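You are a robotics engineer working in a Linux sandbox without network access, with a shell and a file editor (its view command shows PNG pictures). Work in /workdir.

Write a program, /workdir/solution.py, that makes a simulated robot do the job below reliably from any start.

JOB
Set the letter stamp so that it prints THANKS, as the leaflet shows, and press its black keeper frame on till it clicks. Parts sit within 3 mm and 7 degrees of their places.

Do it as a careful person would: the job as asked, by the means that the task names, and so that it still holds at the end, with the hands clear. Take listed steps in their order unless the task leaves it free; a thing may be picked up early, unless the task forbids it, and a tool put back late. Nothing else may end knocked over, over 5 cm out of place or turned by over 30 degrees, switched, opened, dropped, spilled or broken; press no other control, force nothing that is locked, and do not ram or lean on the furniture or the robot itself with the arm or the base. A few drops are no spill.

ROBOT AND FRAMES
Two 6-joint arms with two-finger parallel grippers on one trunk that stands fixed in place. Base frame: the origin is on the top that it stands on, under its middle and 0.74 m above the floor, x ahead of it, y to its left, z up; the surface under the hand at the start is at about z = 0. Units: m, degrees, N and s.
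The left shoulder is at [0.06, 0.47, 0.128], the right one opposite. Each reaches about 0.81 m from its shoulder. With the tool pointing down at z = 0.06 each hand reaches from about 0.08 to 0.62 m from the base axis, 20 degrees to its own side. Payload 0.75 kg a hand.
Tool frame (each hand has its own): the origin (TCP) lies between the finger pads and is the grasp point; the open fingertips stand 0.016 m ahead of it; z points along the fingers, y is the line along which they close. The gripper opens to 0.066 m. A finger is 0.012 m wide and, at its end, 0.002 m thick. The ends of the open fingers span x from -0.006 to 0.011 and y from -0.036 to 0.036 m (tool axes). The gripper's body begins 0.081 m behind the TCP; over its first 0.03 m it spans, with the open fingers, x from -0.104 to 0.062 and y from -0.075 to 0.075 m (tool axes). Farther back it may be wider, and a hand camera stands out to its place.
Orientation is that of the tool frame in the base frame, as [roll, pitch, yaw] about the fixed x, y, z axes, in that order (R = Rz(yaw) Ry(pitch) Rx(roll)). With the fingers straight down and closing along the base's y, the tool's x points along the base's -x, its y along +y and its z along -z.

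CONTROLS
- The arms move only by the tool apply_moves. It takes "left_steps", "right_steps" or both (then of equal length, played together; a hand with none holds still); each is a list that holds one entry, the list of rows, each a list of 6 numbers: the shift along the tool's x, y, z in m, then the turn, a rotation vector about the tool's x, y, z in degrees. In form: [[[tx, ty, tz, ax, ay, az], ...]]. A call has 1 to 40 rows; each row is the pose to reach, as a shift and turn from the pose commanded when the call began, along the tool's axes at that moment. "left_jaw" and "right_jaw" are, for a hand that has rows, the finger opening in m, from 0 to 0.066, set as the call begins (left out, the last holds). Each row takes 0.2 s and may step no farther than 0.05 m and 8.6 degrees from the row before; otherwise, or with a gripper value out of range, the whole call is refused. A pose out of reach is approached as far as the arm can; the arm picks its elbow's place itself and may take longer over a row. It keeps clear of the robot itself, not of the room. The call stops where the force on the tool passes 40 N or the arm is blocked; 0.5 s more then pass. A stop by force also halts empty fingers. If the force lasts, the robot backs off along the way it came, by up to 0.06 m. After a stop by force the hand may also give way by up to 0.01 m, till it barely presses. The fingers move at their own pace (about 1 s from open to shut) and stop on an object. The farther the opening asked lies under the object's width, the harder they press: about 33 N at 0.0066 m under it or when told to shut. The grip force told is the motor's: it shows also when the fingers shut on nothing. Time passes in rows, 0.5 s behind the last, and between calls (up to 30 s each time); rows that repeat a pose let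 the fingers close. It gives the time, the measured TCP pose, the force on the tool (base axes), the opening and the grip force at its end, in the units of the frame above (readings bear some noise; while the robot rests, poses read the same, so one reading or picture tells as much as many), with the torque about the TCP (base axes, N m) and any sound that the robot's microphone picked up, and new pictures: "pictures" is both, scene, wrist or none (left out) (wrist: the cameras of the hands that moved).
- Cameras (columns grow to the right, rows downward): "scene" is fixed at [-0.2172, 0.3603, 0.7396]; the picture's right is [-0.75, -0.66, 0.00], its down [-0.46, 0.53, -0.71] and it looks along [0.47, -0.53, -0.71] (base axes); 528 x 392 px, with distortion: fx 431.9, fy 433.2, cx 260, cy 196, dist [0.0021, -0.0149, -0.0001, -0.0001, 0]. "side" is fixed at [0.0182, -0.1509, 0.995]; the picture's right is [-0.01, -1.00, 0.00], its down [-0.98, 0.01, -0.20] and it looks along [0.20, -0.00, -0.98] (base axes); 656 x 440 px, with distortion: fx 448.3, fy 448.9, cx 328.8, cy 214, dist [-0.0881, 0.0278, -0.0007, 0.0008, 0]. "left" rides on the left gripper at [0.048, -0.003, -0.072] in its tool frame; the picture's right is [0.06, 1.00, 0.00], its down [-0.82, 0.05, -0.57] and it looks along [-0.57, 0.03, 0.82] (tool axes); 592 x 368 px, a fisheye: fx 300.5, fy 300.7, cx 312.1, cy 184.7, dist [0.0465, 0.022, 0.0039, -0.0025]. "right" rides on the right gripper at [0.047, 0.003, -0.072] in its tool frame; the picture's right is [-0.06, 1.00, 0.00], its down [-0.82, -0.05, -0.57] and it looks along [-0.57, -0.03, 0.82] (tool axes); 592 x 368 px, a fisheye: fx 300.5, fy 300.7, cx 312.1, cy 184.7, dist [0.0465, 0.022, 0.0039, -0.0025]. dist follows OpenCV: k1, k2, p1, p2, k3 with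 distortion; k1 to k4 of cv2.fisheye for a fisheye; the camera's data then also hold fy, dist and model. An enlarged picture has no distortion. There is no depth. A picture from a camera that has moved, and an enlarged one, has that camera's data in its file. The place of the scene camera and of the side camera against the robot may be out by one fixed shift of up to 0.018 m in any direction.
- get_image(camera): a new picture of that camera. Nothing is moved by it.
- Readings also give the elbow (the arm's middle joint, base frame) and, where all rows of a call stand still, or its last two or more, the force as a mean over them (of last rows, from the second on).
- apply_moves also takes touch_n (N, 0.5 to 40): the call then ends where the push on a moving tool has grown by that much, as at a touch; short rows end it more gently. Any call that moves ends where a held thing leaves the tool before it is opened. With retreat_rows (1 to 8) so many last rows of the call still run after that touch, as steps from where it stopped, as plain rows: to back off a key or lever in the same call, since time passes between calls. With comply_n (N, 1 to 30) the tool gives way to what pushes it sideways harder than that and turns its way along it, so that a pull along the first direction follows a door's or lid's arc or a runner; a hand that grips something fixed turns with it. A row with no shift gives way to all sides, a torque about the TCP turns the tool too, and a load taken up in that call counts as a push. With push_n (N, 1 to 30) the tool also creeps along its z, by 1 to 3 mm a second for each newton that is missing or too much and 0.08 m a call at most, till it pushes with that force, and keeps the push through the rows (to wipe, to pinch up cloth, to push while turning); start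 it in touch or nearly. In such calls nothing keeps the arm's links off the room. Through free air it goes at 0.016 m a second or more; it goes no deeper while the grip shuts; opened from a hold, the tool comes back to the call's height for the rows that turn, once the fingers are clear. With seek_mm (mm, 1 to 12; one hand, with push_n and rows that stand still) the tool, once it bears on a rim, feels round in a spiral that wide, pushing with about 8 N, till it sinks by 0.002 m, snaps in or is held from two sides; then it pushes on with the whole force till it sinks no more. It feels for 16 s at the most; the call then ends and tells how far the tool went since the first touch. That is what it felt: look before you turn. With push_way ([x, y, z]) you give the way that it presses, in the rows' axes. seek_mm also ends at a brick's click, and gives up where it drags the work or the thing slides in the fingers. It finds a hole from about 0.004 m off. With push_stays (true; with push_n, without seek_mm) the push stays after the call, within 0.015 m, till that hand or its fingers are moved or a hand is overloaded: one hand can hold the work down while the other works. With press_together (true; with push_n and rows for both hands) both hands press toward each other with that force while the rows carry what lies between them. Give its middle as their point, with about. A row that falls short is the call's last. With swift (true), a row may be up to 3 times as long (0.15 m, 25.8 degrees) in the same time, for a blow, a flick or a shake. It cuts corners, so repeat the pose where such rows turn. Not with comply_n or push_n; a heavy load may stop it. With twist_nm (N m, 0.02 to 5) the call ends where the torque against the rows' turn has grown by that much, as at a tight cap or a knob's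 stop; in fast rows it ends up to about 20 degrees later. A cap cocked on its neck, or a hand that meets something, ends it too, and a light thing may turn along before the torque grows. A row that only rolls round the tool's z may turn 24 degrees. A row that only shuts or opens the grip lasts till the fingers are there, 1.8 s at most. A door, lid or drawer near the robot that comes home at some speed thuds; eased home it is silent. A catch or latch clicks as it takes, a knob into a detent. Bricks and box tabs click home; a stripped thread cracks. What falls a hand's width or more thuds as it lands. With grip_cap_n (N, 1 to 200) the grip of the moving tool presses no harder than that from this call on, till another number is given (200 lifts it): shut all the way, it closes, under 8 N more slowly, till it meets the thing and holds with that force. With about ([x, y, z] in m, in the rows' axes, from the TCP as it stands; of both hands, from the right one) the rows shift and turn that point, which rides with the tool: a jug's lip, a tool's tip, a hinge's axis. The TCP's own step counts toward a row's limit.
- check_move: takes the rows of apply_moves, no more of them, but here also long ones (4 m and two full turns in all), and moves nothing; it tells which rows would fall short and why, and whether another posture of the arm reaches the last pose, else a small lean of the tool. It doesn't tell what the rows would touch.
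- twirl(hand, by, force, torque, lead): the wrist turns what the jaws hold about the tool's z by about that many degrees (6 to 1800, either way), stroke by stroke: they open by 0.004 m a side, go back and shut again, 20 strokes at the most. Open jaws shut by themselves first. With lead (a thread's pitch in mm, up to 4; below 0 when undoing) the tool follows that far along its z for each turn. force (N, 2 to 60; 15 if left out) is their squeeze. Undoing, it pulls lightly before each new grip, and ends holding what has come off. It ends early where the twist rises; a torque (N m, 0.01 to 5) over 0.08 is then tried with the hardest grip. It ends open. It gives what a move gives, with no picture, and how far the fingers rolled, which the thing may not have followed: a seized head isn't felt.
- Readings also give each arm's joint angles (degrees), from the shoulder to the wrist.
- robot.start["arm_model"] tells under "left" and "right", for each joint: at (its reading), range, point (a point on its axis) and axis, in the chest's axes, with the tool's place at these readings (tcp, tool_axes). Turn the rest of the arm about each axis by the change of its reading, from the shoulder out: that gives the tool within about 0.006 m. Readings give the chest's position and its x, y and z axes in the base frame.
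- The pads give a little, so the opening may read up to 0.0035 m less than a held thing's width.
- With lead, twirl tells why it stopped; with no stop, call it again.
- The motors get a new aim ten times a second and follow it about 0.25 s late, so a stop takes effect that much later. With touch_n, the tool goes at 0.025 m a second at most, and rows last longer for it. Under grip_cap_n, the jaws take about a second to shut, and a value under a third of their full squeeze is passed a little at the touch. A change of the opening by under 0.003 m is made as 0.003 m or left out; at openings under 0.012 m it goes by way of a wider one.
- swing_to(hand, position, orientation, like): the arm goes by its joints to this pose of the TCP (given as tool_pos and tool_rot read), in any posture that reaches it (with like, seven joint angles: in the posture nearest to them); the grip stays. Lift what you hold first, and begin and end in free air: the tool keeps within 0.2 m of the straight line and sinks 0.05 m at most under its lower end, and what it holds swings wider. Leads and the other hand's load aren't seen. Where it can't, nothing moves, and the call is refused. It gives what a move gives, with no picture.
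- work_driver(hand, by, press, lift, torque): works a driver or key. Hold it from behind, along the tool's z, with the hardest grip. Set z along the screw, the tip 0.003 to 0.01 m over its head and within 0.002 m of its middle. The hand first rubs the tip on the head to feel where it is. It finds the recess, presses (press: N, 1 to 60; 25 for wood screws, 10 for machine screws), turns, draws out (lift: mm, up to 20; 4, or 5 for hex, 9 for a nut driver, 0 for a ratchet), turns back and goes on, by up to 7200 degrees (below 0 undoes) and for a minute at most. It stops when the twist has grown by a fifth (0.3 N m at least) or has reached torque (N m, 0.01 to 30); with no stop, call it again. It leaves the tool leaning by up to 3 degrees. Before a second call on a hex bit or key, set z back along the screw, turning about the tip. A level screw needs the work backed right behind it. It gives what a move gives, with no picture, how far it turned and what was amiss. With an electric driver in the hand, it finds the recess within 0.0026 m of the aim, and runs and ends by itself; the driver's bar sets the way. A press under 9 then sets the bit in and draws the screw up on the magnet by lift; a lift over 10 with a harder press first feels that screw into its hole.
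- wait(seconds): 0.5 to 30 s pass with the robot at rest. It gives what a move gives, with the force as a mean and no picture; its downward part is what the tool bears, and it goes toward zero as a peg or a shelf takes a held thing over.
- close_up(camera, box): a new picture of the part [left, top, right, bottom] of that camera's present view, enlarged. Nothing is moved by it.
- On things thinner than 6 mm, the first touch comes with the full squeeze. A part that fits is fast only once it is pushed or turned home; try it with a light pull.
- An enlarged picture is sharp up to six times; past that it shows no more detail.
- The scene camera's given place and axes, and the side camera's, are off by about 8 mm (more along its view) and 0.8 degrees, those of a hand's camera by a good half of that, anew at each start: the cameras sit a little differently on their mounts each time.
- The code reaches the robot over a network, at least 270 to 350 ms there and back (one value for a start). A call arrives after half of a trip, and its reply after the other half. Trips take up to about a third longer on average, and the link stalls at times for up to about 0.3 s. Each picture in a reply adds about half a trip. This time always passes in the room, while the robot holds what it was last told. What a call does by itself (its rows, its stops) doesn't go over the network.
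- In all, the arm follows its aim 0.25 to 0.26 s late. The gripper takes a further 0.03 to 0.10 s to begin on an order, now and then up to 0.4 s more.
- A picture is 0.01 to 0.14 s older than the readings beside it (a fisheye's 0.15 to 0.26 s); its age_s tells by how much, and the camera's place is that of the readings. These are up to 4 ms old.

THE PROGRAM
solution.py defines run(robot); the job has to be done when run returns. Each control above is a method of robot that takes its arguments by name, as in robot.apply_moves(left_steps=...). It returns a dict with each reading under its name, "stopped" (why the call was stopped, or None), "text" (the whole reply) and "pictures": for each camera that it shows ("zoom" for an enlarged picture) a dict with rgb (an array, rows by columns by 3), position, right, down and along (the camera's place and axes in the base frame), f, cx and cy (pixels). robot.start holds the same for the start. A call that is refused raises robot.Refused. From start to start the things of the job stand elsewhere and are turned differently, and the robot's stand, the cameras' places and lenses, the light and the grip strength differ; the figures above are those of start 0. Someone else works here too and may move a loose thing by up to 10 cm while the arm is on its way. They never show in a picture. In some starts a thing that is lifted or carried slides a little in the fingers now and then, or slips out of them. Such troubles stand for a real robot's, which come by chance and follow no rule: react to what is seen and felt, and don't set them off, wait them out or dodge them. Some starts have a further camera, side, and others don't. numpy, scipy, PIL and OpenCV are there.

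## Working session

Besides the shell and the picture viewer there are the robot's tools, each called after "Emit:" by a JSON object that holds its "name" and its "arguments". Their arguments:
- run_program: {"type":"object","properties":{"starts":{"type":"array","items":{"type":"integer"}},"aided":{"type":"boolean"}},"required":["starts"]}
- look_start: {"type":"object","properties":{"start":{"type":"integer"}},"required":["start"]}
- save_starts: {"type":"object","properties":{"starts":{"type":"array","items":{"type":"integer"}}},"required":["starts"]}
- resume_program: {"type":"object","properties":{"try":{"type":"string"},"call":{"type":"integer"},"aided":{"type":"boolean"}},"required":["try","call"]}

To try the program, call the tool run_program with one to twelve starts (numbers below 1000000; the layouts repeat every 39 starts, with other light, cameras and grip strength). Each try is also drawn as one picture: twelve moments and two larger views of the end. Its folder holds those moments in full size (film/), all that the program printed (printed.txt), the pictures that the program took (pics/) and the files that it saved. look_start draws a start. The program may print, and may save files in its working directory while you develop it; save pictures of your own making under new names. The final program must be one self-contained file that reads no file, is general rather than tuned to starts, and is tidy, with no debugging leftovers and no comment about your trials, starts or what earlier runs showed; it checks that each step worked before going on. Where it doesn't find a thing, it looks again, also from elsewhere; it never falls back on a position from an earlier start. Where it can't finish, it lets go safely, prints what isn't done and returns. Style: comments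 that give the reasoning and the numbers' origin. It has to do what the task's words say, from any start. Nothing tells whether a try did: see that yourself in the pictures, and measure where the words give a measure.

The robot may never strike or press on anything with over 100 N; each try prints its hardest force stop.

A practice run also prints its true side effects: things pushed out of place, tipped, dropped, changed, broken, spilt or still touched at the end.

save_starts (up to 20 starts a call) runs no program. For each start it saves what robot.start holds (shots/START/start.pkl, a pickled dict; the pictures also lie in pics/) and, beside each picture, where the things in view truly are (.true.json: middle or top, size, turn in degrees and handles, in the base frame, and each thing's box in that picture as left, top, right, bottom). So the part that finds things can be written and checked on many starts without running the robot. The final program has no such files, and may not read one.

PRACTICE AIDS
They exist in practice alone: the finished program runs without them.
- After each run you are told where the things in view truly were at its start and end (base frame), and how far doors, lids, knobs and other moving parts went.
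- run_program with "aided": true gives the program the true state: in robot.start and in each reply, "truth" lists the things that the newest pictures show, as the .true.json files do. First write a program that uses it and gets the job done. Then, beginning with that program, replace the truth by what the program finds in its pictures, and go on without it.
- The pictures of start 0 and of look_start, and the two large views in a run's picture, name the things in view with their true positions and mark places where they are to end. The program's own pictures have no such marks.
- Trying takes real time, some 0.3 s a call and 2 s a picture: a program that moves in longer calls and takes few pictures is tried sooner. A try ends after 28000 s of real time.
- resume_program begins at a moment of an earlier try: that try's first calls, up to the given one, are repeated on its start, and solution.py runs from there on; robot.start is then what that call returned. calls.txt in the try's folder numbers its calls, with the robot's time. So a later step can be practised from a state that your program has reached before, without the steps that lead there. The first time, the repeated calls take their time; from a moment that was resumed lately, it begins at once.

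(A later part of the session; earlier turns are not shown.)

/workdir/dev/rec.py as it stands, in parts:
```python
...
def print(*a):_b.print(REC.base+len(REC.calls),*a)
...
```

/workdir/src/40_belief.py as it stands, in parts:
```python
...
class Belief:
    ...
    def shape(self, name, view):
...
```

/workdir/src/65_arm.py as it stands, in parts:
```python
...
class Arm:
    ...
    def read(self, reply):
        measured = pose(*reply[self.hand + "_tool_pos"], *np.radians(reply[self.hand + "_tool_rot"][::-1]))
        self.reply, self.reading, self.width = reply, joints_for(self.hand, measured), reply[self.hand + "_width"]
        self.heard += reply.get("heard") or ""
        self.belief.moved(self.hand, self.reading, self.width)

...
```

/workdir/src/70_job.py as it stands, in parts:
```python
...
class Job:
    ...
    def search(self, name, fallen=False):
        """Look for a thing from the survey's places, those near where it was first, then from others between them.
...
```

Emit:
{"name": "run_program", "arguments": {"starts": [12999,4111]}}

```text
start 12999: the program ran to its end; ended at 909 s after 335 calls; force stops 0; side effects: none; picture: runs/042_start12999/film.png
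truly, at the start (base frame, m): maple stamp mount middle [0.205, 0.187, 0.016], turned -162.0 degrees; red letter block middle [0.153, -0.213, 0.015], turned 32.0 degrees; orange letter block middle [0.197, -0.207, 0.015], turned 23.0 degrees; yellow letter block middle [0.063, -0.14, 0.015], turned -150.0 degrees; green letter block middle [0.236, -0.16, 0.015], turned -7.0 degrees; blue letter block middle [0.375, -0.156, 0.015], turned -159.0 degrees; purple letter block middle [0.172, -0.155, 0.015], turned 129.0 degrees; black keeper frame middle [0.31, -0.11, 0.015], turned -90.0 degrees; pink letter block middle [0.253, 0.09, 0.015], turned -90.0 degrees; teal letter block middle [0.253, -0.25, 0.015], turned -90.0 degrees; leaflet middle [0.543, -0.016, 0.133], turned -83.0 degrees; treats chalkboard middle [0.325, 0.32, 0.072], turned -90.0 degrees; white ball finial middle [0.195, 0.272, 0.011], turned -90.0 degrees; white ball finial middle [0.195, 0.33, 0.011], turned -90.0 degrees
truly, at the end (base frame, m): maple stamp mount middle [0.206, 0.186, 0.016], turned -162.0 degrees; red letter block middle [0.154, 0.17, 0.031], turned -162.0 degrees; orange letter block middle [0.175, 0.176, 0.031], turned 18.0 degrees; yellow letter block middle [0.196, 0.183, 0.031], turned -162.0 degrees; green letter block middle [0.216, 0.19, 0.031], turned 18.0 degrees; blue letter block middle [0.238, 0.197, 0.031], turned -162.0 degrees; purple letter block middle [0.259, 0.203, 0.031], turned -162.0 degrees; black keeper frame middle [0.206, 0.186, 0.028], turned 18.0 degrees; treats chalkboard middle [0.325, 0.32, 0.072], turned -90.0 degrees; white ball finial middle [0.195, 0.33, 0.011], turned -90.0 degrees; terrazzo sign foot middle [0.23, 0.49, 0.016],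 turned -90.0 degrees; teal letter block middle [0.253, -0.25, 0.015], turned -90.0 degrees; white ball finial middle [0.195, 0.272, 0.011], turned -90.0 degrees; grooved post middle [0.267, 0.675, 0.08], turned 0.0 degrees; grooved post middle [0.203, 0.675, 0.08], turned 0.0 degrees; leaflet middle [0.544, 0.58, 0.133], turned -90.0 degrees
28 T right 3.0 [ 0.15 -0.05  0.  ]
65 H right 3.0 [ 0.15 -0.05  0.  ]
100 A right 3.0 [ 0.15 -0.05  0.  ]
129 slide [ 0.2 -0.  -1.4 -0.5  2.5 -0. ]
135 N right 3.4 [ 0.15 -0.05  0.  ]
152 N: N is not where it was
155 moved N [ 0.18  -0.096] 0.96
155 N right 3.4 [ 0.15 -0.05  0.  ]
191 K right 4.0 [ 0.15 -0.05  0.  ]
228 S left 3.9 
238 slide [ 1.7 -0.5  0.4 -1.2 -2.5 -0. ]
245 nudged [-1.   1.4  8.2  0.1  0.8 -0.4]
247 S: S did not go in
248 S left 2.7 
251 hold 0.77 0 > 0.92
251 slide [-1.3 -0.1 -0.1 -0.3  2.8  0.2]
267 keeper left 3.6 
292 nudged [-0.5  1.1 16.5  0.2  0.  -0.2]
294 keeper: keeper did not go in
330 # apply_moves {'heard': 'snap'}
331 pressed left 0.004 29 [-0.6, 3.4, 20.4]
333 The stamp is set and its keeper has clicked.

start 4111: the program ran to its end; ended at 535 s after 221 calls; force stops 0; side effects: none; picture: runs/042_start4111/film.png
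truly, at the start (base frame, m): maple stamp mount middle [0.145, 0.053, 0.016], turned -7.0 degrees; red letter block middle [0.255, 0.147, 0.015], turned -14.0 degrees; orange letter block middle [0.348, -0.343, 0.015], turned 114.0 degrees; yellow letter block middle [0.3, 0.062, 0.015], turned -14.0 degrees; green letter block middle [0.345, -0.229, 0.015], turned -123.0 degrees; blue letter block middle [0.26, -0.221, 0.015], turned -119.0 degrees; purple letter block middle [0.281, -0.044, 0.015], turned -150.0 degrees; black keeper frame middle [0.36, -0.06, 0.015], turned -90.0 degrees; pink letter block middle [0.303, 0.14, 0.015], turned -90.0 degrees; teal letter block middle [0.303, -0.2, 0.015], turned -90.0 degrees; leaflet middle [0.571, -0.142, 0.133], turned -89.0 degrees; white ball finial middle [0.245, 0.322, 0.011], turned -90.0 degrees; treats chalkboard middle [0.375, 0.37, 0.072], turned -90.0 degrees; white ball finial middle [0.245, 0.38, 0.011], turned -90.0 degrees
truly, at the end (base frame, m): maple stamp mount middle [0.145, 0.054, 0.016], turned -8.0 degrees; red letter block middle [0.091, 0.061, 0.031], turned 172.0 degrees; orange letter block middle [0.113, 0.058, 0.031], turned 172.0 degrees; yellow letter block middle [0.135, 0.055, 0.031], turned 172.0 degrees; green letter block middle [0.156, 0.052, 0.031], turned -8.0 degrees; blue letter block middle [0.178, 0.049, 0.031], turned 172.0 degrees; purple letter block middle [0.2, 0.046, 0.031], turned 172.0 degrees; black keeper frame middle [0.145, 0.054, 0.028], turned -8.0 degrees; treats chalkboard middle [0.375, 0.37, 0.072], turned -90.0 degrees; white ball finial middle [0.245, 0.38, 0.011], turned -90.0 degrees; white ball finial middle [0.245, 0.322, 0.011], turned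 -90.0 degrees; terrazzo sign foot middle [0.28, 0.54, 0.016], turned -90.0 degrees; teal letter block middle [0.303, -0.2, 0.015], turned -90.0 degrees; pink letter block middle [0.303, 0.14, 0.015], turned -90.0 degrees; leaflet middle [0.571, -0.142, 0.133], turned -89.0 degrees; grooved post middle [0.317, 0.725, 0.08], turned 0.0 degrees
28 moved Y [ 0.306 -0.198] 0.89
28 moved Y [ 0.301 -0.2  ] 0.94
91 slide [ 0.1 -0.2 -4.  -0.  -1.  -0.1]
134 nudged [ 0.3  2.7  0.6  0.8 -0.2  0.3]
197 nudged [ 0.   1.6 10.8  0.8  0.4 -0.2]
216 # apply_moves {'heard': 'snap'}
217 pressed right -0.004 25 [-1.9, -8.6, 24.3]
219 The stamp is set and its keeper has clicked.
```

```bash
cd /workdir; cp dev/final_041.py solution.py; for s in 12999 4111; do sed -n '/ keeper \(left\|right\) /,$p' runs/042_start$s/log.txt | cut -c1-110 | grep -v "# \|press " | head -n 75; echo; done
```

```text
267 keeper left 3.6 
280 hold 0.98 0 > 0.98
280 slide [-0.1  0.1 -0.1 -0.4 -0.1 -0. ]
286 hold 0.90 0 > 0.90
286 slide [-0.  0.  0. -0. -0. -0.]
286 miss 0.7 [-0.2  0.2 21.1  0.1 -0.2  0.4]
290 hold 0.93 0 > 0.93
290 slide [ 0.   0.  -0.   0.1  0.  -0. ]
290 miss 0.2 [-0.2 -0.  20.  -0.  -0.1  0.1]
291 entered [-0.8  1.5 17.5  0.1  0.1 -0.3]
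292 nudged [-0.5  1.1 16.5  0.2  0.  -0.2]
295 keeper left 1.4 
298 hold 0.97 3 > 0.97
298 slide [-0.1 -0.1  0.1 -0.2  1.2  0. ]
304 hold 0.89 0 > 0.89
304 slide [-0. -0.  0.  0. -0. -0.]
304 miss 1.2 [ 1.2  0.  21.9  0.3 -0.3  0. ]
310 hold 0.92 0 > 0.92
310 slide [ 0.  -0.  -0.   0.1  0.1  0. ]
310 miss 0.6 [-0.6 -0.  21.8  0.3 -0.   0.2]
311 entered [-0.7 -0.7 15.6  0.3  0.   0.3]
313 hold 0.92 0 > 0.91
313 slide [-0.1  0.   0.1  0.  -0.1 -0. ]
313 seen [-0.8 -0.8 15.5  0.2 -0.1  0.4]
314 down [-0.9 -0.2  9.3  0.1 -0.   0.1]
318 after True [ 0.1  0.7  0.9 -0.  -0.5  0.1]
331 pressed left 0.004 29 [-0.6, 3.4, 20.4]

178 keeper right 0.0 
189 hold 0.93 1 > 0.93
189 slide [-1.3 -0.2  0.9  0.  -0.2 -0.1]
195 hold 0.85 0 > 0.85
195 slide [ 0.   0.   0.1 -0.   0.1 -0. ]
195 miss 0.4 [-0.1 -0.1 19.4  0.2  0.4 -0.2]
196 entered [-0.2  0.8 16.7  0.3  0.4 -0.2]
197 nudged [ 0.   1.6 10.8  0.8  0.4 -0.2]
200 hold 0.84 0 > 0.76
200 slide [-0.  -0.   0.   0.   0.1 -0. ]
200 seen [ 0.   1.7 10.9  0.8  0.4 -0.2]
201 down [ 0.1  0.9 10.7  0.6  0.4 -0.2]
205 after True [-0.2 -0.7  1.3  0.1  0.1 -0. ]
217 pressed right -0.004 25 [-1.9, -8.6, 24.3]
```

```bash
cd /workdir; python3 - <<'EOF'
import glob,re,numpy as np
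rows=[]
for run in sorted(glob.glob('runs/03[0-3]_*')+glob.glob('runs/042_*')):
    L=open(run+'/log.txt').read().splitlines()
    name=hand=None;last=None;tries=[]
    for l in L:
        w=l.split()
        if len(w)>2 and w[2] in('left','right') and w[1] in list('THANKS')+['keeper']:name,hand=w[1],w[2]
        v=re.search(r'\[(.*)\]',l)
        if len(w)>1 and w[1]=='miss':last=np.array(v.group(1).split(),float)
        if len(w)>1 and w[1]=='entered':rows.append([run[5:],name,hand,last,np.array(v.group(1).split(),float),None,True])
        if len(w)>1 and w[1]=='nudged':rows[-1][5]=np.array(v.group(1).split(),float);rows[-1][6]=False
        if len(w)>1 and w[1]=='entered':rows[-1][6]=False
        if len(w)>1 and w[1]=='down':rows[-1][6]=True
np.set_printoptions(precision=1,suppress=True,sign=' ',linewidth=200)
for kind in('keeper','block'):
    R=[r for r in rows if (r[1]=='keeper')==(kind=='keeper')]
    print(kind,len(R),'nudged',sum(r[5] is not None for r in R),'failed',sum(not r[6] for r in R))
    F=[r for r in R if r[5] is None]
    d=np.array([r[4]-r[3] for r in F]);print(' free drift mean',d.mean(0).round(2),'sd',d.std(0).round(2),' lineup z',np.percentile([r[3][2] for r in R],[0,10,50,90,100]))
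    if kind=='keeper':
        for r in R:
            if r[5] is not None or not r[6]:print(r[0],r[2],r[3],r[4],r[5],r[6])
EOF
grep -c "keeper did not go in" runs/03[0-3]_*/printed.txt runs/041_*/printed.txt | grep -v ":0"
```

```text
keeper 48 nudged 5 failed 4
 free drift mean [ 0.1  0.  -6.1 -0.  -0.  -0. ] sd [ 0.5  0.4  1.4  0.1  0.1  0.1]  lineup z [ 17.2  20.   21.2  21.9  22.5]
030_start161 right [-0.   0.3 22.2 -0.  -0.1  0.2] [-1.1  0.5 17.2 -0.2  0.4 -0.1] [ 0.1  1.8 11.5  0.2 -0.1 -0.2] False
030_start162 right [  0.3   0.1  20.2   0.3   0.2   0.2] [-0.3  0.3 16.9  0.3  0.2  0.1] [-1.7  1.2 11.4  0.4  0.6  0.1] True
032_start179 right [-0.4 -0.3 21.4 -0.2  0.3 -0.1] [ 0.2 -0.7 15.5 -0.3  0.2 -0.1] None False
032_start180 right [ 0.1  0.2 21.7 -0.  -0.1  0.1] [-0.3 -1.1 17.3 -0.3 -0.   0.1] [ 0.2  1.  12.   0.4 -0.1  0. ] False
042_start12999 left [-0.2 -0.  20.  -0.  -0.1  0.1] [-0.8  1.5 17.5  0.1  0.1 -0.3] [-0.5  1.1 16.5  0.2  0.  -0.2] False
042_start4111 right [-0.1 -0.1 19.4  0.2  0.4 -0.2] [-0.2  0.8 16.7  0.3  0.4 -0.2] [ 0.   1.6 10.8  0.8  0.4 -0.2] True
block 274 nudged 20 failed 10
 free drift mean [ 0.  -0.  -6.5 -0.  -0.  -0. ] sd [ 0.5  0.5  1.4  0.1  0.1  0.1]  lineup z [  6.   10.4  11.5  12.4  14. ]
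runs/032_start179/printed.txt:1
runs/041_start12999/printed.txt:4
runs/041_start4111/printed.txt:1
```

```bash
cd /workdir; ls runs/041_start12999/pics/*.png | tail -n 42 | xargs -n1 basename | tr '\n' ' '; python3 - <<'EOF'
import glob,cv2,numpy as np
Z=sorted(glob.glob('/workdir/runs/041_start12999/pics/*zoom*.png'))[-17:-1]
ims=[]
for f in Z[1::2][:8]:
    im=cv2.imread(f);im=(255*(im/255)**.7).astype(np.uint8);im=cv2.resize(im,(460,int(460*im.shape[0]/im.shape[1])));im=cv2.copyMakeBorder(im,0,max(0,330-im.shape[0]),0,0,0)[:330]
    ims.append(cv2.putText(im,f.split('/')[-1],(4,20),0,.6,(0,255,255),2))
ims+=[0*ims[0]]*(9-len(ims))
cv2.imwrite('/workdir/dev/m1.png',np.vstack([np.hstack(ims[i:i+3]) for i in(0,3,6)]))
EOF
```

```text
270_left.png 271_zoom.png 276_left.png 277_zoom.png 281_left.png 288_left.png 290_zoom.png 295_left.png 296_zoom.png 301_left.png 302_zoom.png 310_left.png 311_zoom.png 316_left.png 317_zoom.png 322_left.png 323_zoom.png 331_left.png 332_zoom.png 337_left.png 338_zoom.png 342_left.png 343_zoom.png 351_left.png 352_zoom.png 357_left.png 358_zoom.png 363_left.png 364_zoom.png 367_left.png 368_zoom.png 375_left.png 376_zoom.png 381_left.png 382_zoom.png 384_left.png 385_zoom.png 387_left.png 388_zoom.png 393_left.png 394_zoom.png 396_left.png 
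```

View /workdir/dev/m1.png

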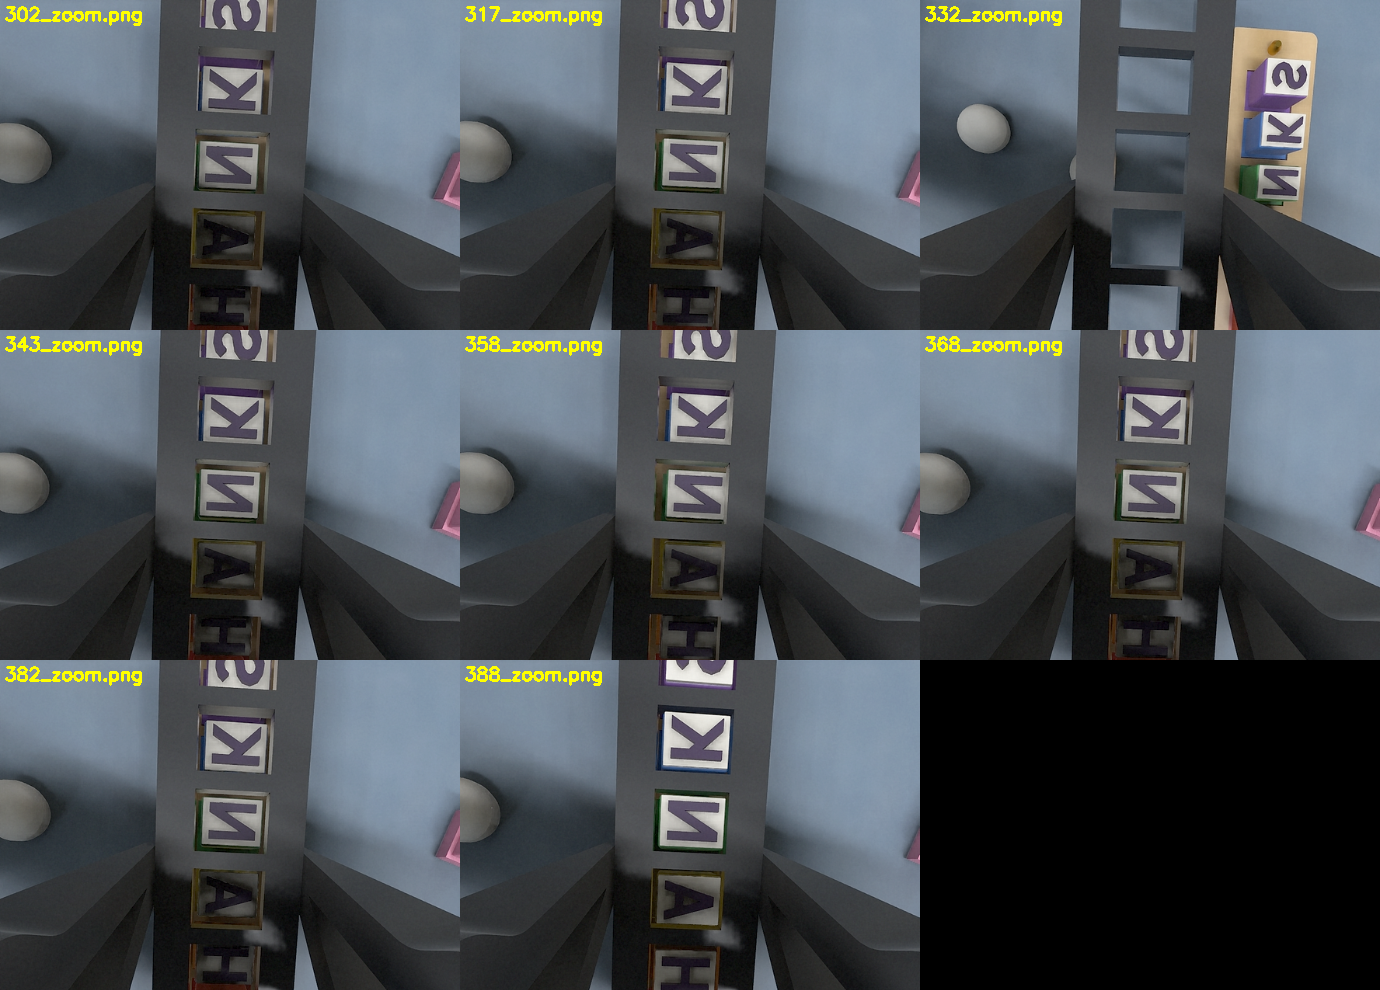

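```bash
cd /workdir; md5sum solution.py; python3 -c "
done={s%39 for s in [1003,2017,3058,4111,5206,6333,7420,8547,9661,10784,11905,12999]}
r=[39*(500+37*i)+l for i,l in enumerate(l for l in range(39) if l not in done)];print(r[0::3],r[1::3],r[2::3],sep='\n')"
```

```text
d36baeb805398ded80e1e90b2d34737a  solution.py
[19500, 23832, 28165, 32498, 36833, 41167, 45499, 49832, 54164, 58496, 62828]
[20944, 25276, 29609, 33943, 38277, 42611, 46943, 51276, 55608, 59940]
[22388, 26720, 31053, 35387, 39723, 44055, 48387, 52720, 57052, 61384]
```

Emit:
{"name": "run_program", "arguments": {"starts": [19500,23832,28165,32498,36833,41167,45499,49832,54164,58496,62828]}}

```text
start 19500: the program ran to its end; ended at 626 s after 244 calls; force stops 0; side effects: none; picture: runs/043_start19500/film.png
truly, at the start (base frame, m): maple stamp mount middle [0.157, -0.146, 0.016], turned -6.0 degrees; red letter block middle [0.17, 0.239, 0.015], turned 51.0 degrees; orange letter block middle [0.335, -0.375, 0.015], turned 160.0 degrees; yellow letter block middle [0.292, 0.178, 0.015], turned 157.0 degrees; green letter block middle [0.253, 0.03, 0.015], turned -166.0 degrees; blue letter block middle [0.316, -0.274, 0.015], turned 2.0 degrees; purple letter block middle [0.42, -0.167, 0.015], turned 114.0 degrees; black keeper frame middle [0.36, -0.06, 0.015], turned -90.0 degrees; treats chalkboard middle [0.375, 0.37, 0.072], turned -90.0 degrees; terrazzo sign foot middle [0.28, 0.54, 0.016], turned -90.0 degrees; white ball finial middle [0.245, 0.38, 0.011], turned -90.0 degrees; leaflet middle [0.594, 0.63, 0.133], turned -90.0 degrees; white ball finial middle [0.245, 0.322, 0.011], turned -90.0 degrees; grooved post middle [0.317, 0.725, 0.08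], turned 0.0 degrees; grooved post middle [0.253, 0.725, 0.08], turned 0.0 degrees; teal letter block middle [0.303, -0.2, 0.015], turned -90.0 degrees
truly, at the end (base frame, m): maple stamp mount middle [0.159, -0.147, 0.016], turned -7.0 degrees; red letter block middle [0.104, -0.141, 0.031], turned 173.0 degrees; orange letter block middle [0.126, -0.144, 0.031], turned -7.0 degrees; yellow letter block middle [0.148, -0.146, 0.031], turned 173.0 degrees; green letter block middle [0.17, -0.149, 0.031], turned -7.0 degrees; blue letter block middle [0.191, -0.151, 0.031], turned 173.0 degrees; purple letter block middle [0.213, -0.154, 0.031], turned -7.0 degrees; black keeper frame middle [0.159, -0.147, 0.028], turned -7.0 degrees; treats chalkboard middle [0.375, 0.37, 0.072], turned -90.0 degrees; white ball finial middle [0.245, 0.38, 0.011], turned -90.0 degrees; white ball finial middle [0.245, 0.322, 0.011], turned -90.0 degrees; terrazzo sign foot middle [0.28, 0.54, 0.016], turned -90.0 degrees; teal letter block middle [0.303, -0.2, 0.015], turned -90.0 degrees; pink letter block middle [0.303, 0.14, 0.015], turned -90.0 degrees; grooved post middle [0.317, 0.725, 0.08], turned 0.0 degrees; grooved post middle [0.253, 0.725, 0.08], turned 0.0 degrees
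The stamp is set and its keeper has clicked.

start 23832: the program ran to its end; ended at 455 s after 195 calls; force stops 0; side effects: none; picture: runs/043_start23832/film.png
truly, at the start (base frame, m): maple stamp mount middle [0.212, -0.251, 0.016], turned -56.0 degrees; red letter block middle [0.181, 0.141, 0.015], turned -105.0 degrees; orange letter block middle [0.293, -0.001, 0.015], turned 153.0 degrees; yellow letter block middle [0.44, 0.011, 0.015], turned -142.0 degrees; green letter block middle [0.435, -0.08, 0.015], turned 94.0 degrees; blue letter block middle [0.359, -0.348, 0.015], turned -24.0 degrees; purple letter block middle [0.216, 0.069, 0.015], turned -105.0 degrees; black keeper frame middle [0.36, -0.06, 0.015], turned -90.0 degrees; treats chalkboard middle [0.375, 0.37, 0.072], turned -90.0 degrees; teal letter block middle [0.303, -0.2, 0.015], turned -90.0 degrees; terrazzo sign foot middle [0.28, 0.54, 0.016], turned -90.0 degrees; leaflet middle [0.594, 0.63, 0.133], turned -90.0 degrees; white ball finial middle [0.245, 0.38, 0.011], turned -90.0 degrees; grooved post middle [0.317, 0.725, 0.08], turned 0.0 degrees; white ball finial middle [0.245, 0.322, 0.011], turned -90.0 degrees; grooved post middle [0.253, 0.725, 0.08], turned 0.0 degrees
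truly, at the end (base frame, m): maple stamp mount middle [0.212, -0.251, 0.016], turned -56.0 degrees; red letter block middle [0.243, -0.296, 0.031], turned -56.0 degrees; orange letter block middle [0.231, -0.278, 0.031], turned 124.0 degrees; yellow letter block middle [0.218, -0.26, 0.031], turned -56.0 degrees; green letter block middle [0.206, -0.242, 0.031], turned -56.0 degrees; blue letter block middle [0.194, -0.224, 0.031], turned -56.0 degrees; purple letter block middle [0.181, -0.205, 0.031], turned -56.0 degrees; black keeper frame middle [0.212, -0.251, 0.028], turned 124.0 degrees; treats chalkboard middle [0.375, 0.37, 0.072], turned -90.0 degrees; white ball finial middle [0.245, 0.38, 0.011], turned -90.0 degrees; white ball finial middle [0.245, 0.322, 0.011], turned -90.0 degrees; terrazzo sign foot middle [0.28, 0.54, 0.016], turned -90.0 degrees; teal letter block middle [0.303, -0.2, 0.015], turned -90.0 degrees; pink letter block middle [0.303, 0.14, 0.015], turned -90.0 degrees; grooved post middle [0.317, 0.725, 0.08], turned 0.0 degrees; grooved post middle [0.253, 0.725, 0.08], turned 0.0 degrees
The stamp is set and its keeper has clicked.

start 28165: the program ran to its end; ended at 520 s after 214 calls; force stops 0; side effects: none; picture: runs/043_start28165/film.png
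truly, at the start (base frame, m): maple stamp mount middle [0.294, -0.044, 0.016], turned -93.0 degrees; red letter block middle [0.298, -0.244, 0.015], turned -75.0 degrees; orange letter block middle [0.428, -0.105, 0.015], turned 72.0 degrees; yellow letter block middle [0.321, 0.072, 0.015], turned -6.0 degrees; green letter block middle [0.271, -0.334, 0.015], turned -105.0 degrees; blue letter block middle [0.174, -0.089, 0.015], turned 37.0 degrees; purple letter block middle [0.172, -0.175, 0.015], turned -132.0 degrees; black keeper frame middle [0.36, -0.06, 0.015], turned -90.0 degrees; pink letter block middle [0.303, 0.14, 0.015], turned -90.0 degrees; teal letter block middle [0.303, -0.2, 0.015], turned -90.0 degrees; leaflet middle [0.589, -0.045, 0.133], turned -83.0 degrees; white ball finial middle [0.245, 0.322, 0.011], turned -90.0 degrees; treats chalkboard middle [0.375, 0.37, 0.072], turned -90.0 degrees; white ball finial middle [0.245, 0.38, 0.011], turned -90.0 degrees
truly, at the end (base frame, m): maple stamp mount middle [0.292, -0.042, 0.016], turned -93.0 degrees; red letter block middle [0.295, 0.013, 0.031], turned 88.0 degrees; orange letter block middle [0.294, -0.009, 0.031], turned 87.0 degrees; yellow letter block middle [0.293, -0.031, 0.031], turned 87.0 degrees; green letter block middle [0.291, -0.053, 0.031], turned 87.0 degrees; blue letter block middle [0.29, -0.075, 0.031], turned 87.0 degrees; purple letter block middle [0.289, -0.097, 0.031], turned 87.0 degrees; black keeper frame middle [0.292, -0.042, 0.028], turned -93.0 degrees; treats chalkboard middle [0.375, 0.37, 0.072], turned -90.0 degrees; white ball finial middle [0.245, 0.38, 0.011], turned -90.0 degrees; white ball finial middle [0.245, 0.322, 0.011],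 turned -90.0 degrees; terrazzo sign foot middle [0.28, 0.54, 0.016], turned -90.0 degrees; teal letter block middle [0.303, -0.2, 0.015], turned -90.0 degrees; pink letter block middle [0.303, 0.14, 0.015], turned -90.0 degrees; grooved post middle [0.317, 0.725, 0.08], turned 0.0 degrees; grooved post middle [0.253, 0.725, 0.08], turned 0.0 degrees
The stamp is set and its keeper has clicked.

start 32498: the program ran to its end; ended at 505 s after 208 calls; force stops 0; side effects: none; picture: runs/043_start32498/film.png
truly, at the start (base frame, m): maple stamp mount middle [0.153, 0.007, 0.016], turned -7.0 degrees; red letter block middle [0.311, -0.143, 0.015], turned 171.0 degrees; orange letter block middle [0.382, -0.185, 0.015], turned 50.0 degrees; yellow letter block middle [0.241, 0.119, 0.015], turned 41.0 degrees; green letter block middle [0.104, -0.272, 0.015], turned 133.0 degrees; blue letter block middle [0.255, 0.165, 0.015], turned -137.0 degrees; purple letter block middle [0.262, -0.069, 0.015], turned 163.0 degrees; black keeper frame middle [0.36, -0.06, 0.015], turned -90.0 degrees; pink letter block middle [0.303, 0.14, 0.015], turned -90.0 degrees; teal letter block middle [0.303, -0.2, 0.015], turned -90.0 degrees; leaflet middle [0.582, -0.137, 0.133], turned -85.0 degrees; white ball finial middle [0.245, 0.322, 0.011], turned -90.0 degrees; treats chalkboard middle [0.375, 0.37, 0.072], turned -90.0 degrees; white ball finial middle [0.245, 0.38, 0.011], turned -90.0 degrees
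truly, at the end (base frame, m): maple stamp mount middle [0.153, 0.006, 0.016], turned -6.0 degrees; red letter block middle [0.208, -0.001, 0.031], turned -6.0 degrees; orange letter block middle [0.186, 0.002, 0.031], turned 174.0 degrees; yellow letter block middle [0.164, 0.004, 0.031], turned -6.0 degrees; green letter block middle [0.142, 0.007, 0.031], turned -6.0 degrees; blue letter block middle [0.121, 0.009, 0.031], turned -7.0 degrees; purple letter block middle [0.098, 0.012, 0.031], turned 173.0 degrees; black keeper frame middle [0.153, 0.006, 0.028], turned 174.0 degrees; treats chalkboard middle [0.375, 0.37, 0.072], turned -90.0 degrees; white ball finial middle [0.245, 0.38, 0.011], turned -90.0 degrees; white ball finial middle [0.245, 0.322, 0.011], turned -90.0 degrees; terrazzo sign foot middle [0.28, 0.54, 0.016], turned -90.0 degrees; teal letter block middle [0.303, -0.2, 0.015], turned -90.0 degrees; pink letter block middle [0.303, 0.14, 0.015], turned -90.0 degrees; grooved post middle [0.317, 0.725, 0.08], turned 0.0 degrees; leaflet middle [0.582, -0.137, 0.133], turned -85.0 degrees
The stamp is set and its keeper has clicked.

start 36833: the program ran to its end; ended at 852 s after 320 calls; force stops 0; side effects: none; picture: runs/043_start36833/film.png
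truly, at the start (base frame, m): maple stamp mount middle [0.138, 0.215, 0.016], turned 163.0 degrees; red letter block middle [0.424, -0.128, 0.015], turned 176.0 degrees; orange letter block middle [0.418, -0.254, 0.015], turned -127.0 degrees; yellow letter block middle [0.082, 0.097, 0.015], turned -4.0 degrees; green letter block middle [0.223, -0.168, 0.015], turned -180.0 degrees; blue letter block middle [0.421, -0.185, 0.015], turned -5.0 degrees; purple letter block middle [0.44, -0.034, 0.015], turned 51.0 degrees; black keeper frame middle [0.36, -0.06, 0.015], turned -90.0 degrees; teal letter block middle [0.303, -0.2, 0.015], turned -90.0 degrees; pink letter block middle [0.303, 0.14, 0.015], turned -90.0 degrees; leaflet middle [0.578, -0.013, 0.133], turned -90.0 degrees; treats chalkboard middle [0.375, 0.37, 0.072], turned -90.0 degrees; white ball finial middle [0.245, 0.322, 0.011], turned -90.0 degrees; white ball finial middle [0.245, 0.38, 0.011], turned -90.0 degrees
truly, at the end (base frame, m): maple stamp mount middle [0.137, 0.218, 0.016], turned 163.0 degrees; red letter block middle [0.084, 0.235, 0.031], turned 163.0 degrees; orange letter block middle [0.105, 0.228, 0.031], turned 163.0 degrees; yellow letter block middle [0.126, 0.222, 0.031], turned 163.0 degrees; green letter block middle [0.148, 0.215, 0.031], turned 163.0 degrees; blue letter block middle [0.169, 0.209, 0.031], turned 163.0 degrees; purple letter block middle [0.19, 0.202, 0.031], turned 162.0 degrees; black keeper frame middle [0.137, 0.218, 0.028], turned 163.0 degrees; treats chalkboard middle [0.375, 0.37, 0.072], turned -90.0 degrees; white ball finial middle [0.245, 0.38, 0.011], turned -90.0 degrees; white ball finial middle [0.245, 0.322, 0.011], turned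 -90.0 degrees; terrazzo sign foot middle [0.28, 0.54, 0.016], turned -90.0 degrees; teal letter block middle [0.303, -0.2, 0.015], turned -90.0 degrees; pink letter block middle [0.303, 0.14, 0.015], turned -90.0 degrees; grooved post middle [0.317, 0.725, 0.08], turned 0.0 degrees; grooved post middle [0.253, 0.725, 0.08], turned 0.0 degrees
The stamp is set and its keeper has clicked.

start 41167: the program ran to its end; ended at 787 s after 307 calls; force stops 0; side effects: none; picture: runs/043_start41167/film.png
truly, at the start (base frame, m): maple stamp mount middle [0.114, -0.026, 0.016], turned 69.0 degrees; red letter block middle [0.258, -0.238, 0.015], turned -133.0 degrees; orange letter block middle [0.328, -0.375, 0.015], turned 78.0 degrees; yellow letter block middle [0.209, -0.152, 0.015], turned 4.0 degrees; green letter block middle [0.311, -0.09, 0.015], turned 19.0 degrees; blue letter block middle [0.157, -0.253, 0.015], turned 71.0 degrees; purple letter block middle [0.251, -0.021, 0.015], turned -178.0 degrees; black keeper frame middle [0.36, -0.16, 0.015], turned -90.0 degrees; grooved post middle [0.317, 0.625, 0.08], turned 0.0 degrees; terrazzo sign foot middle [0.28, 0.44, 0.016], turned -90.0 degrees; leaflet middle [0.594, 0.53, 0.133], turned -90.0 degrees; treats chalkboard middle [0.375, 0.27, 0.072], turned -90.0 degrees; grooved post middle [0.253, 0.625, 0.08], turned 0.0 degrees; teal letter block middle [0.303, -0.3, 0.015], turned -90.0 degrees; white ball finial middle [0.245, 0.28, 0.011], turned -90.0 degrees; white ball finial middle [0.245, 0.222, 0.011], turned -90.0 degrees
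truly, at the end (base frame, m): maple stamp mount middle [0.119, -0.028, 0.016], turned 68.0 degrees; red letter block middle [0.098, -0.079, 0.031], turned -112.0 degrees; orange letter block middle [0.107, -0.058, 0.031], turned 68.0 degrees; yellow letter block middle [0.115, -0.038, 0.031], turned -112.0 degrees; green letter block middle [0.123, -0.018, 0.031], turned 68.0 degrees; blue letter block middle [0.131, 0.003, 0.031], turned -112.0 degrees; purple letter block middle [0.139, 0.023, 0.031], turned -112.0 degrees; black keeper frame middle [0.116, -0.026, 0.041], turned 68.0 degrees; treats chalkboard middle [0.375, 0.27, 0.072], turned -90.0 degrees; terrazzo sign foot middle [0.28, 0.44, 0.016], turned -90.0 degrees; teal letter block middle [0.303, -0.3, 0.015], turned -90.0 degrees; white ball finial middle [0.245, 0.28, 0.011], turned -90.0 degrees; white ball finial middle [0.245, 0.222, 0.011], turned -90.0 degrees; grooved post middle [0.317, 0.625, 0.08], turned 0.0 degrees; grooved post middle [0.253, 0.625, 0.08], turned 0.0 degrees; leaflet middle [0.594, 0.53, 0.133], turned -90.0 degrees
keeper: stopped in row 6 (right hand): the held thing left the tool; the commanded pose is now the measured one
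keeper: the fingers closed to 22 mm on keeper
keeper: keeper is not where it was
keeper: keeper is not where it was
keeper: keeper is not where it was
keeper: the fingers closed to 38 mm on keeper
keeper: keeper is not where it was
Stopped, as there is no way to bring keeper to its place. Not done: keeper, click.

start 45499: the program ran to its end; ended at 750 s after 315 calls; force stops 0; side effects: none; picture: runs/043_start45499/film.png
truly, at the start (base frame, m): maple stamp mount middle [0.246, -0.033, 0.016], turned 89.0 degrees; red letter block middle [0.157, 0.229, 0.015], turned 177.0 degrees; orange letter block middle [0.107, -0.203, 0.015], turned -153.0 degrees; yellow letter block middle [0.187, -0.113, 0.015], turned -73.0 degrees; green letter block middle [0.267, -0.277, 0.015], turned 151.0 degrees; blue letter block middle [0.153, -0.37, 0.015], turned -139.0 degrees; purple letter block middle [0.238, 0.161, 0.015], turned -63.0 degrees; black keeper frame middle [0.355, -0.061, 0.015], turned -91.0 degrees; pink letter block middle [0.303, 0.14, 0.015], turned -90.0 degrees; teal letter block middle [0.303, -0.2, 0.015], turned -90.0 degrees; leaflet middle [0.53, -0.155, 0.133], turned -89.0 degrees; white ball finial middle [0.245, 0.322, 0.011], turned -90.0 degrees; treats chalkboard middle [0.375, 0.37, 0.072], turned -90.0 degrees; white ball finial middle [0.245, 0.38, 0.011], turned -90.0 degrees
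truly, at the end (base frame, m): maple stamp mount middle [0.244, -0.035, 0.016], turned 89.0 degrees; red letter block middle [0.246, 0.019, 0.031], turned 89.0 degrees; orange letter block middle [0.245, -0.002, 0.031], turned 89.0 degrees; yellow letter block middle [0.245, -0.025, 0.031], turned 89.0 degrees; green letter block middle [0.244, -0.047, 0.031], turned 89.0 degrees; blue letter block middle [0.244, -0.069, 0.031], turned 89.0 degrees; purple letter block middle [0.243, -0.091, 0.031], turned 89.0 degrees; black keeper frame middle [0.244, -0.035, 0.028], turned 89.0 degrees; treats chalkboard middle [0.375, 0.37, 0.072], turned -90.0 degrees; white ball finial middle [0.245, 0.38, 0.011], turned -90.0 degrees; white ball finial middle [0.245, 0.322, 0.011], turned -90.0 degrees; terrazzo sign foot middle [0.28, 0.54, 0.016], turned -90.0 degrees; teal letter block middle [0.303, -0.2, 0.015], turned -90.0 degrees; pink letter block middle [0.303, 0.14, 0.015], turned -90.0 degrees; leaflet middle [0.53, -0.155, 0.133], turned -89.0 degrees; grooved post middle [0.317, 0.725, 0.08], turned 0.0 degrees
H: H is not where it was
keeper: keeper does not sit right
keeper: keeper does not sit right
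keeper: keeper has slid in the fingers
keeper: keeper did not go in
The stamp is set and its keeper has clicked.

start 49832: the program ran to its end; ended at 531 s after 220 calls; force stops 0; side effects: none; picture: runs/043_start49832/film.png
truly, at the start (base frame, m): maple stamp mount middle [0.168, -0.256, 0.016], turned -24.0 degrees; red letter block middle [0.224, 0.013, 0.015], turned -174.0 degrees; orange letter block middle [0.38, -0.19, 0.015], turned -8.0 degrees; yellow letter block middle [0.3, -0.072, 0.015], turned -171.0 degrees; green letter block middle [0.475, -0.037, 0.015], turned 83.0 degrees; blue letter block middle [0.165, -0.043, 0.015], turned 101.0 degrees; purple letter block middle [0.23, -0.057, 0.015], turned -168.0 degrees; black keeper frame middle [0.36, -0.06, 0.015], turned -90.0 degrees; treats chalkboard middle [0.375, 0.37, 0.072], turned -90.0 degrees; terrazzo sign foot middle [0.28, 0.54, 0.016], turned -90.0 degrees; leaflet middle [0.594, 0.63, 0.133], turned -90.0 degrees; white ball finial middle [0.245, 0.38, 0.011], turned -90.0 degrees; grooved post middle [0.317, 0.725, 0.08], turned 0.0 degrees; teal letter block middle [0.303, -0.2, 0.015], turned -90.0 degrees; white ball finial middle [0.245, 0.322, 0.011], turned -90.0 degrees; grooved post middle [0.253, 0.725, 0.08], turned 0.0 degrees
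truly, at the end (base frame, m): maple stamp mount middle [0.166, -0.255, 0.016], turned -24.0 degrees; red letter block middle [0.216, -0.277, 0.031], turned -24.0 degrees; orange letter block middle [0.196, -0.268, 0.031], turned -24.0 degrees; yellow letter block middle [0.176, -0.259, 0.031], turned -23.0 degrees; green letter block middle [0.156, -0.251, 0.031], turned -24.0 degrees; blue letter block middle [0.136, -0.241, 0.031], turned -24.0 degrees; purple letter block middle [0.115, -0.233, 0.031], turned 156.0 degrees; black keeper frame middle [0.166, -0.255, 0.028], turned -24.0 degrees; treats chalkboard middle [0.375, 0.37, 0.072], turned -90.0 degrees; white ball finial middle [0.245, 0.38, 0.011], turned -90.0 degrees; white ball finial middle [0.245, 0.322, 0.011], turned -90.0 degrees; terrazzo sign foot middle [0.28, 0.54, 0.016], turned -90.0 degrees; teal letter block middle [0.303, -0.2, 0.015], turned -90.0 degrees; pink letter block middle [0.303, 0.14, 0.015], turned -90.0 degrees; grooved post middle [0.317, 0.725, 0.08], turned 0.0 degrees; grooved post middle [0.253, 0.725, 0.08], turned 0.0 degrees
The stamp is set and its keeper has clicked.

start 54164: the program ran to its end; ended at 472 s after 195 calls; force stops 0; side effects: none; picture: runs/043_start54164/film.png
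truly, at the start (base frame, m): maple stamp mount middle [0.227, 0.013, 0.016], turned 29.0 degrees; red letter block middle [0.105, 0.125, 0.015], turned 154.0 degrees; orange letter block middle [0.432, 0.012, 0.015], turned -43.0 degrees; yellow letter block middle [0.25, 0.173, 0.015], turned -180.0 degrees; green letter block middle [0.414, -0.23, 0.015], turned 79.0 degrees; blue letter block middle [0.281, -0.113, 0.015], turned 177.0 degrees; purple letter block middle [0.213, -0.171, 0.015], turned -177.0 degrees; black keeper frame middle [0.36, -0.06, 0.015], turned -90.0 degrees; teal letter block middle [0.303, -0.2, 0.015], turned -90.0 degrees; pink letter block middle [0.303, 0.14, 0.015], turned -90.0 degrees; leaflet middle [0.594, -0.109, 0.133], turned -95.0 degrees; white ball finial middle [0.245, 0.322, 0.011], turned -90.0 degrees; treats chalkboard middle [0.375, 0.37, 0.072], turned -90.0 degrees; white ball finial middle [0.245, 0.38, 0.011], turned -90.0 degrees
truly, at the end (base frame, m): maple stamp mount middle [0.227, 0.014, 0.016], turned 29.0 degrees; red letter block middle [0.275, 0.041, 0.031], turned 29.0 degrees; orange letter block middle [0.256, 0.03, 0.031], turned 29.0 degrees; yellow letter block middle [0.237, 0.019, 0.031], turned 29.0 degrees; green letter block middle [0.217, 0.009, 0.031], turned -151.0 degrees; blue letter block middle [0.198, -0.002, 0.031], turned 29.0 degrees; purple letter block middle [0.179, -0.013, 0.031], turned -151.0 degrees; black keeper frame middle [0.227, 0.014, 0.028], turned -150.0 degrees; treats chalkboard middle [0.375, 0.37, 0.072], turned -90.0 degrees; white ball finial middle [0.245, 0.38, 0.011], turned -90.0 degrees; white ball finial middle [0.245, 0.322, 0.011], turned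 -90.0 degrees; terrazzo sign foot middle [0.28, 0.54, 0.016], turned -90.0 degrees; teal letter block middle [0.303, -0.2, 0.015], turned -90.0 degrees; pink letter block middle [0.303, 0.14, 0.015], turned -90.0 degrees; grooved post middle [0.317, 0.725, 0.08], turned 0.0 degrees; grooved post middle [0.253, 0.725, 0.08], turned 0.0 degrees
The stamp is set and its keeper has clicked.

start 58496: the program ran to its end; ended at 573 s after 234 calls; force stops 0; side effects: none; picture: runs/043_start58496/film.png
truly, at the start (base frame, m): maple stamp mount middle [0.159, 0.169, 0.016], turned 86.0 degrees; red letter block middle [0.11, -0.112, 0.015], turned -16.0 degrees; orange letter block middle [0.183, -0.157, 0.015], turned -135.0 degrees; yellow letter block middle [0.244, 0.095, 0.015], turned 125.0 degrees; green letter block middle [0.118, -0.056, 0.015], turned 82.0 degrees; blue letter block middle [0.238, -0.377, 0.015], turned 148.0 degrees; purple letter block middle [0.374, -0.134, 0.015], turned -56.0 degrees; black keeper frame middle [0.31, -0.06, 0.015], turned -90.0 degrees; pink letter block middle [0.253, 0.14, 0.015], turned -90.0 degrees; teal letter block middle [0.253, -0.2, 0.015], turned -90.0 degrees; treats chalkboard middle [0.325, 0.37, 0.072], turned -90.0 degrees; white ball finial middle [0.195, 0.322, 0.011], turned -90.0 degrees; leaflet middle [0.547, -0.023, 0.133], turned -87.0 degrees; white ball finial middle [0.195, 0.38, 0.011], turned -90.0 degrees
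truly, at the end (base frame, m): maple stamp mount middle [0.157, 0.167, 0.016], turned 85.0 degrees; red letter block middle [0.162, 0.222, 0.031], turned 84.0 degrees; orange letter block middle [0.16, 0.2, 0.031], turned -96.0 degrees; yellow letter block middle [0.158, 0.178, 0.031], turned 85.0 degrees; green letter block middle [0.156, 0.156, 0.031], turned 85.0 degrees; blue letter block middle [0.154, 0.134, 0.031], turned 85.0 degrees; purple letter block middle [0.152, 0.113, 0.031], turned 85.0 degrees; black keeper frame middle [0.157, 0.167, 0.028], turned 85.0 degrees; treats chalkboard middle [0.325, 0.37, 0.072], turned -90.0 degrees; white ball finial middle [0.195, 0.38, 0.011], turned -90.0 degrees; white ball finial middle [0.195, 0.322, 0.011], turned -90.0 degrees; terrazzo sign foot middle [0.23, 0.54, 0.016], turned -90.0 degrees; teal letter block middle [0.253, -0.2, 0.015], turned -90.0 degrees; pink letter block middle [0.253, 0.14, 0.015], turned -90.0 degrees; leaflet middle [0.544, 0.63, 0.133], turned -90.0 degrees; grooved post middle [0.267, 0.725, 0.08], turned 0.0 degrees
The stamp is set and its keeper has clicked.

start 62828: the program ran to its end; ended at 515 s after 214 calls; force stops 0; side effects: none; picture: runs/043_start62828/film.png
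truly, at the start (base frame, m): maple stamp mount middle [0.175, -0.247, 0.016], turned 9.0 degrees; red letter block middle [0.152, -0.107, 0.015], turned -102.0 degrees; orange letter block middle [0.288, -0.173, 0.015], turned -89.0 degrees; yellow letter block middle [0.415, 0.032, 0.015], turned 10.0 degrees; green letter block middle [0.401, -0.294, 0.015], turned -122.0 degrees; blue letter block middle [0.462, -0.123, 0.015], turned -139.0 degrees; purple letter block middle [0.209, -0.069, 0.015], turned -23.0 degrees; black keeper frame middle [0.36, -0.11, 0.015], turned -90.0 degrees; treats chalkboard middle [0.375, 0.32, 0.072], turned -90.0 degrees; terrazzo sign foot middle [0.28, 0.49, 0.016], turned -90.0 degrees; leaflet middle [0.594, 0.58, 0.133], turned -90.0 degrees; grooved post middle [0.317, 0.675, 0.08], turned 0.0 degrees; teal letter block middle [0.303, -0.25, 0.015], turned -90.0 degrees; grooved post middle [0.253, 0.675, 0.08], turned 0.0 degrees; white ball finial middle [0.245, 0.33, 0.011], turned -90.0 degrees; white ball finial middle [0.245, 0.272, 0.011], turned -90.0 degrees
truly, at the end (base frame, m): maple stamp mount middle [0.175, -0.247, 0.016], turned 8.0 degrees; red letter block middle [0.12, -0.256, 0.031], turned -172.0 degrees; orange letter block middle [0.142, -0.252, 0.031], turned -172.0 degrees; yellow letter block middle [0.164, -0.249, 0.031], turned -172.0 degrees; green letter block middle [0.186, -0.246, 0.031], turned -172.0 degrees; blue letter block middle [0.207, -0.243, 0.031], turned -172.0 degrees; purple letter block middle [0.229, -0.24, 0.031], turned 8.0 degrees; black keeper frame middle [0.175, -0.247, 0.028], turned 8.0 degrees; treats chalkboard middle [0.375, 0.32, 0.072], turned -90.0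 degrees; white ball finial middle [0.245, 0.33, 0.011], turned -90.0 degrees; terrazzo sign foot middle [0.28, 0.49, 0.016], turned -90.0 degrees; white ball finial middle [0.245, 0.272, 0.011], turned -90.0 degrees; teal letter block middle [0.303, -0.25, 0.015], turned -90.0 degrees; grooved post middle [0.317, 0.675, 0.08], turned 0.0 degrees; grooved post middle [0.253, 0.675, 0.08], turned 0.0 degrees; pink letter block middle [0.303, 0.09, 0.015], turned -90.0 degrees
The stamp is set and its keeper has clicked.
```

```bash
cd /workdir; cat > dev/runpics.py <<'EOF'
"""runpics.py run first last [n] [zoom]: the saved pictures of a run, by number"""
import glob,cv2,numpy as np,sys
a=sys.argv;n=int(a[4]) if a[4:] else 3;W=1380//n;H=W*368//592
Z=[f for f in sorted(glob.glob('/workdir/runs/%s/pics/*.png'%a[1])) if int(a[2])<=int(f.split('/')[-1][:3])<=int(a[3]) and ('zoom' not in f or a[5:])]
ims=[cv2.putText(cv2.resize((255*(cv2.imread(f)/255)**.7).astype(np.uint8),(W,H)),f.split('/')[-1][:-4],(4,20),0,.6,(0,255,255),2) for f in Z[:n*(n+1)]]
ims+=[0*ims[0]]*(-len(ims)%n)
cv2.imwrite('/workdir/dev/m1.png',np.vstack([np.hstack(ims[i:i+n]) for i in range(0,len(ims),n)]))
EOF
ls runs/043_start41167/pics/*.png | tail -n 62 | xargs -n1 basename | sed 's/.png//;s/_right/r/;s/_zoom/z/' | tr '\n' ' '; echo;  ls runs/043_start45499/pics/*.png | tail -n 50 | xargs -n1 basename | sed 's/.png//;s/_right/r/;s/_zoom/z/' | tr '\n' ' '; awk '{printf "%s:%s%s ",$1,$2,($4=="apply_moves"?"":substr($4,1,2))}' runs/043_start41167/calls.txt | tr ' ' '\n' | sed -n 165,215p | tr '\n' ' '
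```

```text
187r 194r 195z 201r 202z 210r 212r 214r 217r 219r 221r 223r 225r 229_left 237_left 240r 242r 245r 247r 249r 251r 253r 255r 259_left 262r 264r 267r 269r 271r 273r 275r 277r 281_left 284r 286r 288r 291r 293r 295r 297r 299r 302_left 309_left 313r 316r 318r 320r 322r 324r 326r 328r 330r 332r 335r 337r 339r 341r 343r 345r 347r 349r 351r 
210_left 211z 217_left 218z 222r 229r 230z 234r 235z 237r 238z 243r 244z 246r 253r 254z 260r 261z 266r 267z 270r 271z 273r 274z 278r 279z 281r 287r 289z 292r 293z 298r 299z 305r 306z 308r 309z 314r 315z 321r 322z 326r 327z 332r 333z 335r 337z 341r 342z 345r 165:390.6 166:393.8 167:394.8 168:395.2cl 169:399.3 170:401.7 171:402.8 172:406.7 173:407.8sw 174:409.2 175:410.3 176:417.4 177:418.5 178:426.6 179:427.8 180:430.3 181:431.3 182:433.7 183:434.7 184:440.9 185:441.9 186:444.3 187:445.3 188:447.9 189:449.0 190:454.8 191:461.4 192:462.4 193:465.7 194:469.0 195:472.2 196:477.0 197:478.4 198:480.6 199:481.7 200:488.6 201:493.0 202:494.0 203:501.3 204:502.4 205:509.4 206:510.4 207:513.1 208:514.2 209:516.8 210:517.8 211:520.5 212:521.5 213:524.0 214:525.0 215:527.6 
```

```bash
cd /workdir; python3 dev/runpics.py 043_start41167 186 230 3; cp dev/m1.png dev/m2.png; python3 dev/runpics.py 043_start45499 245 300 3
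```

```text
(no output)
```

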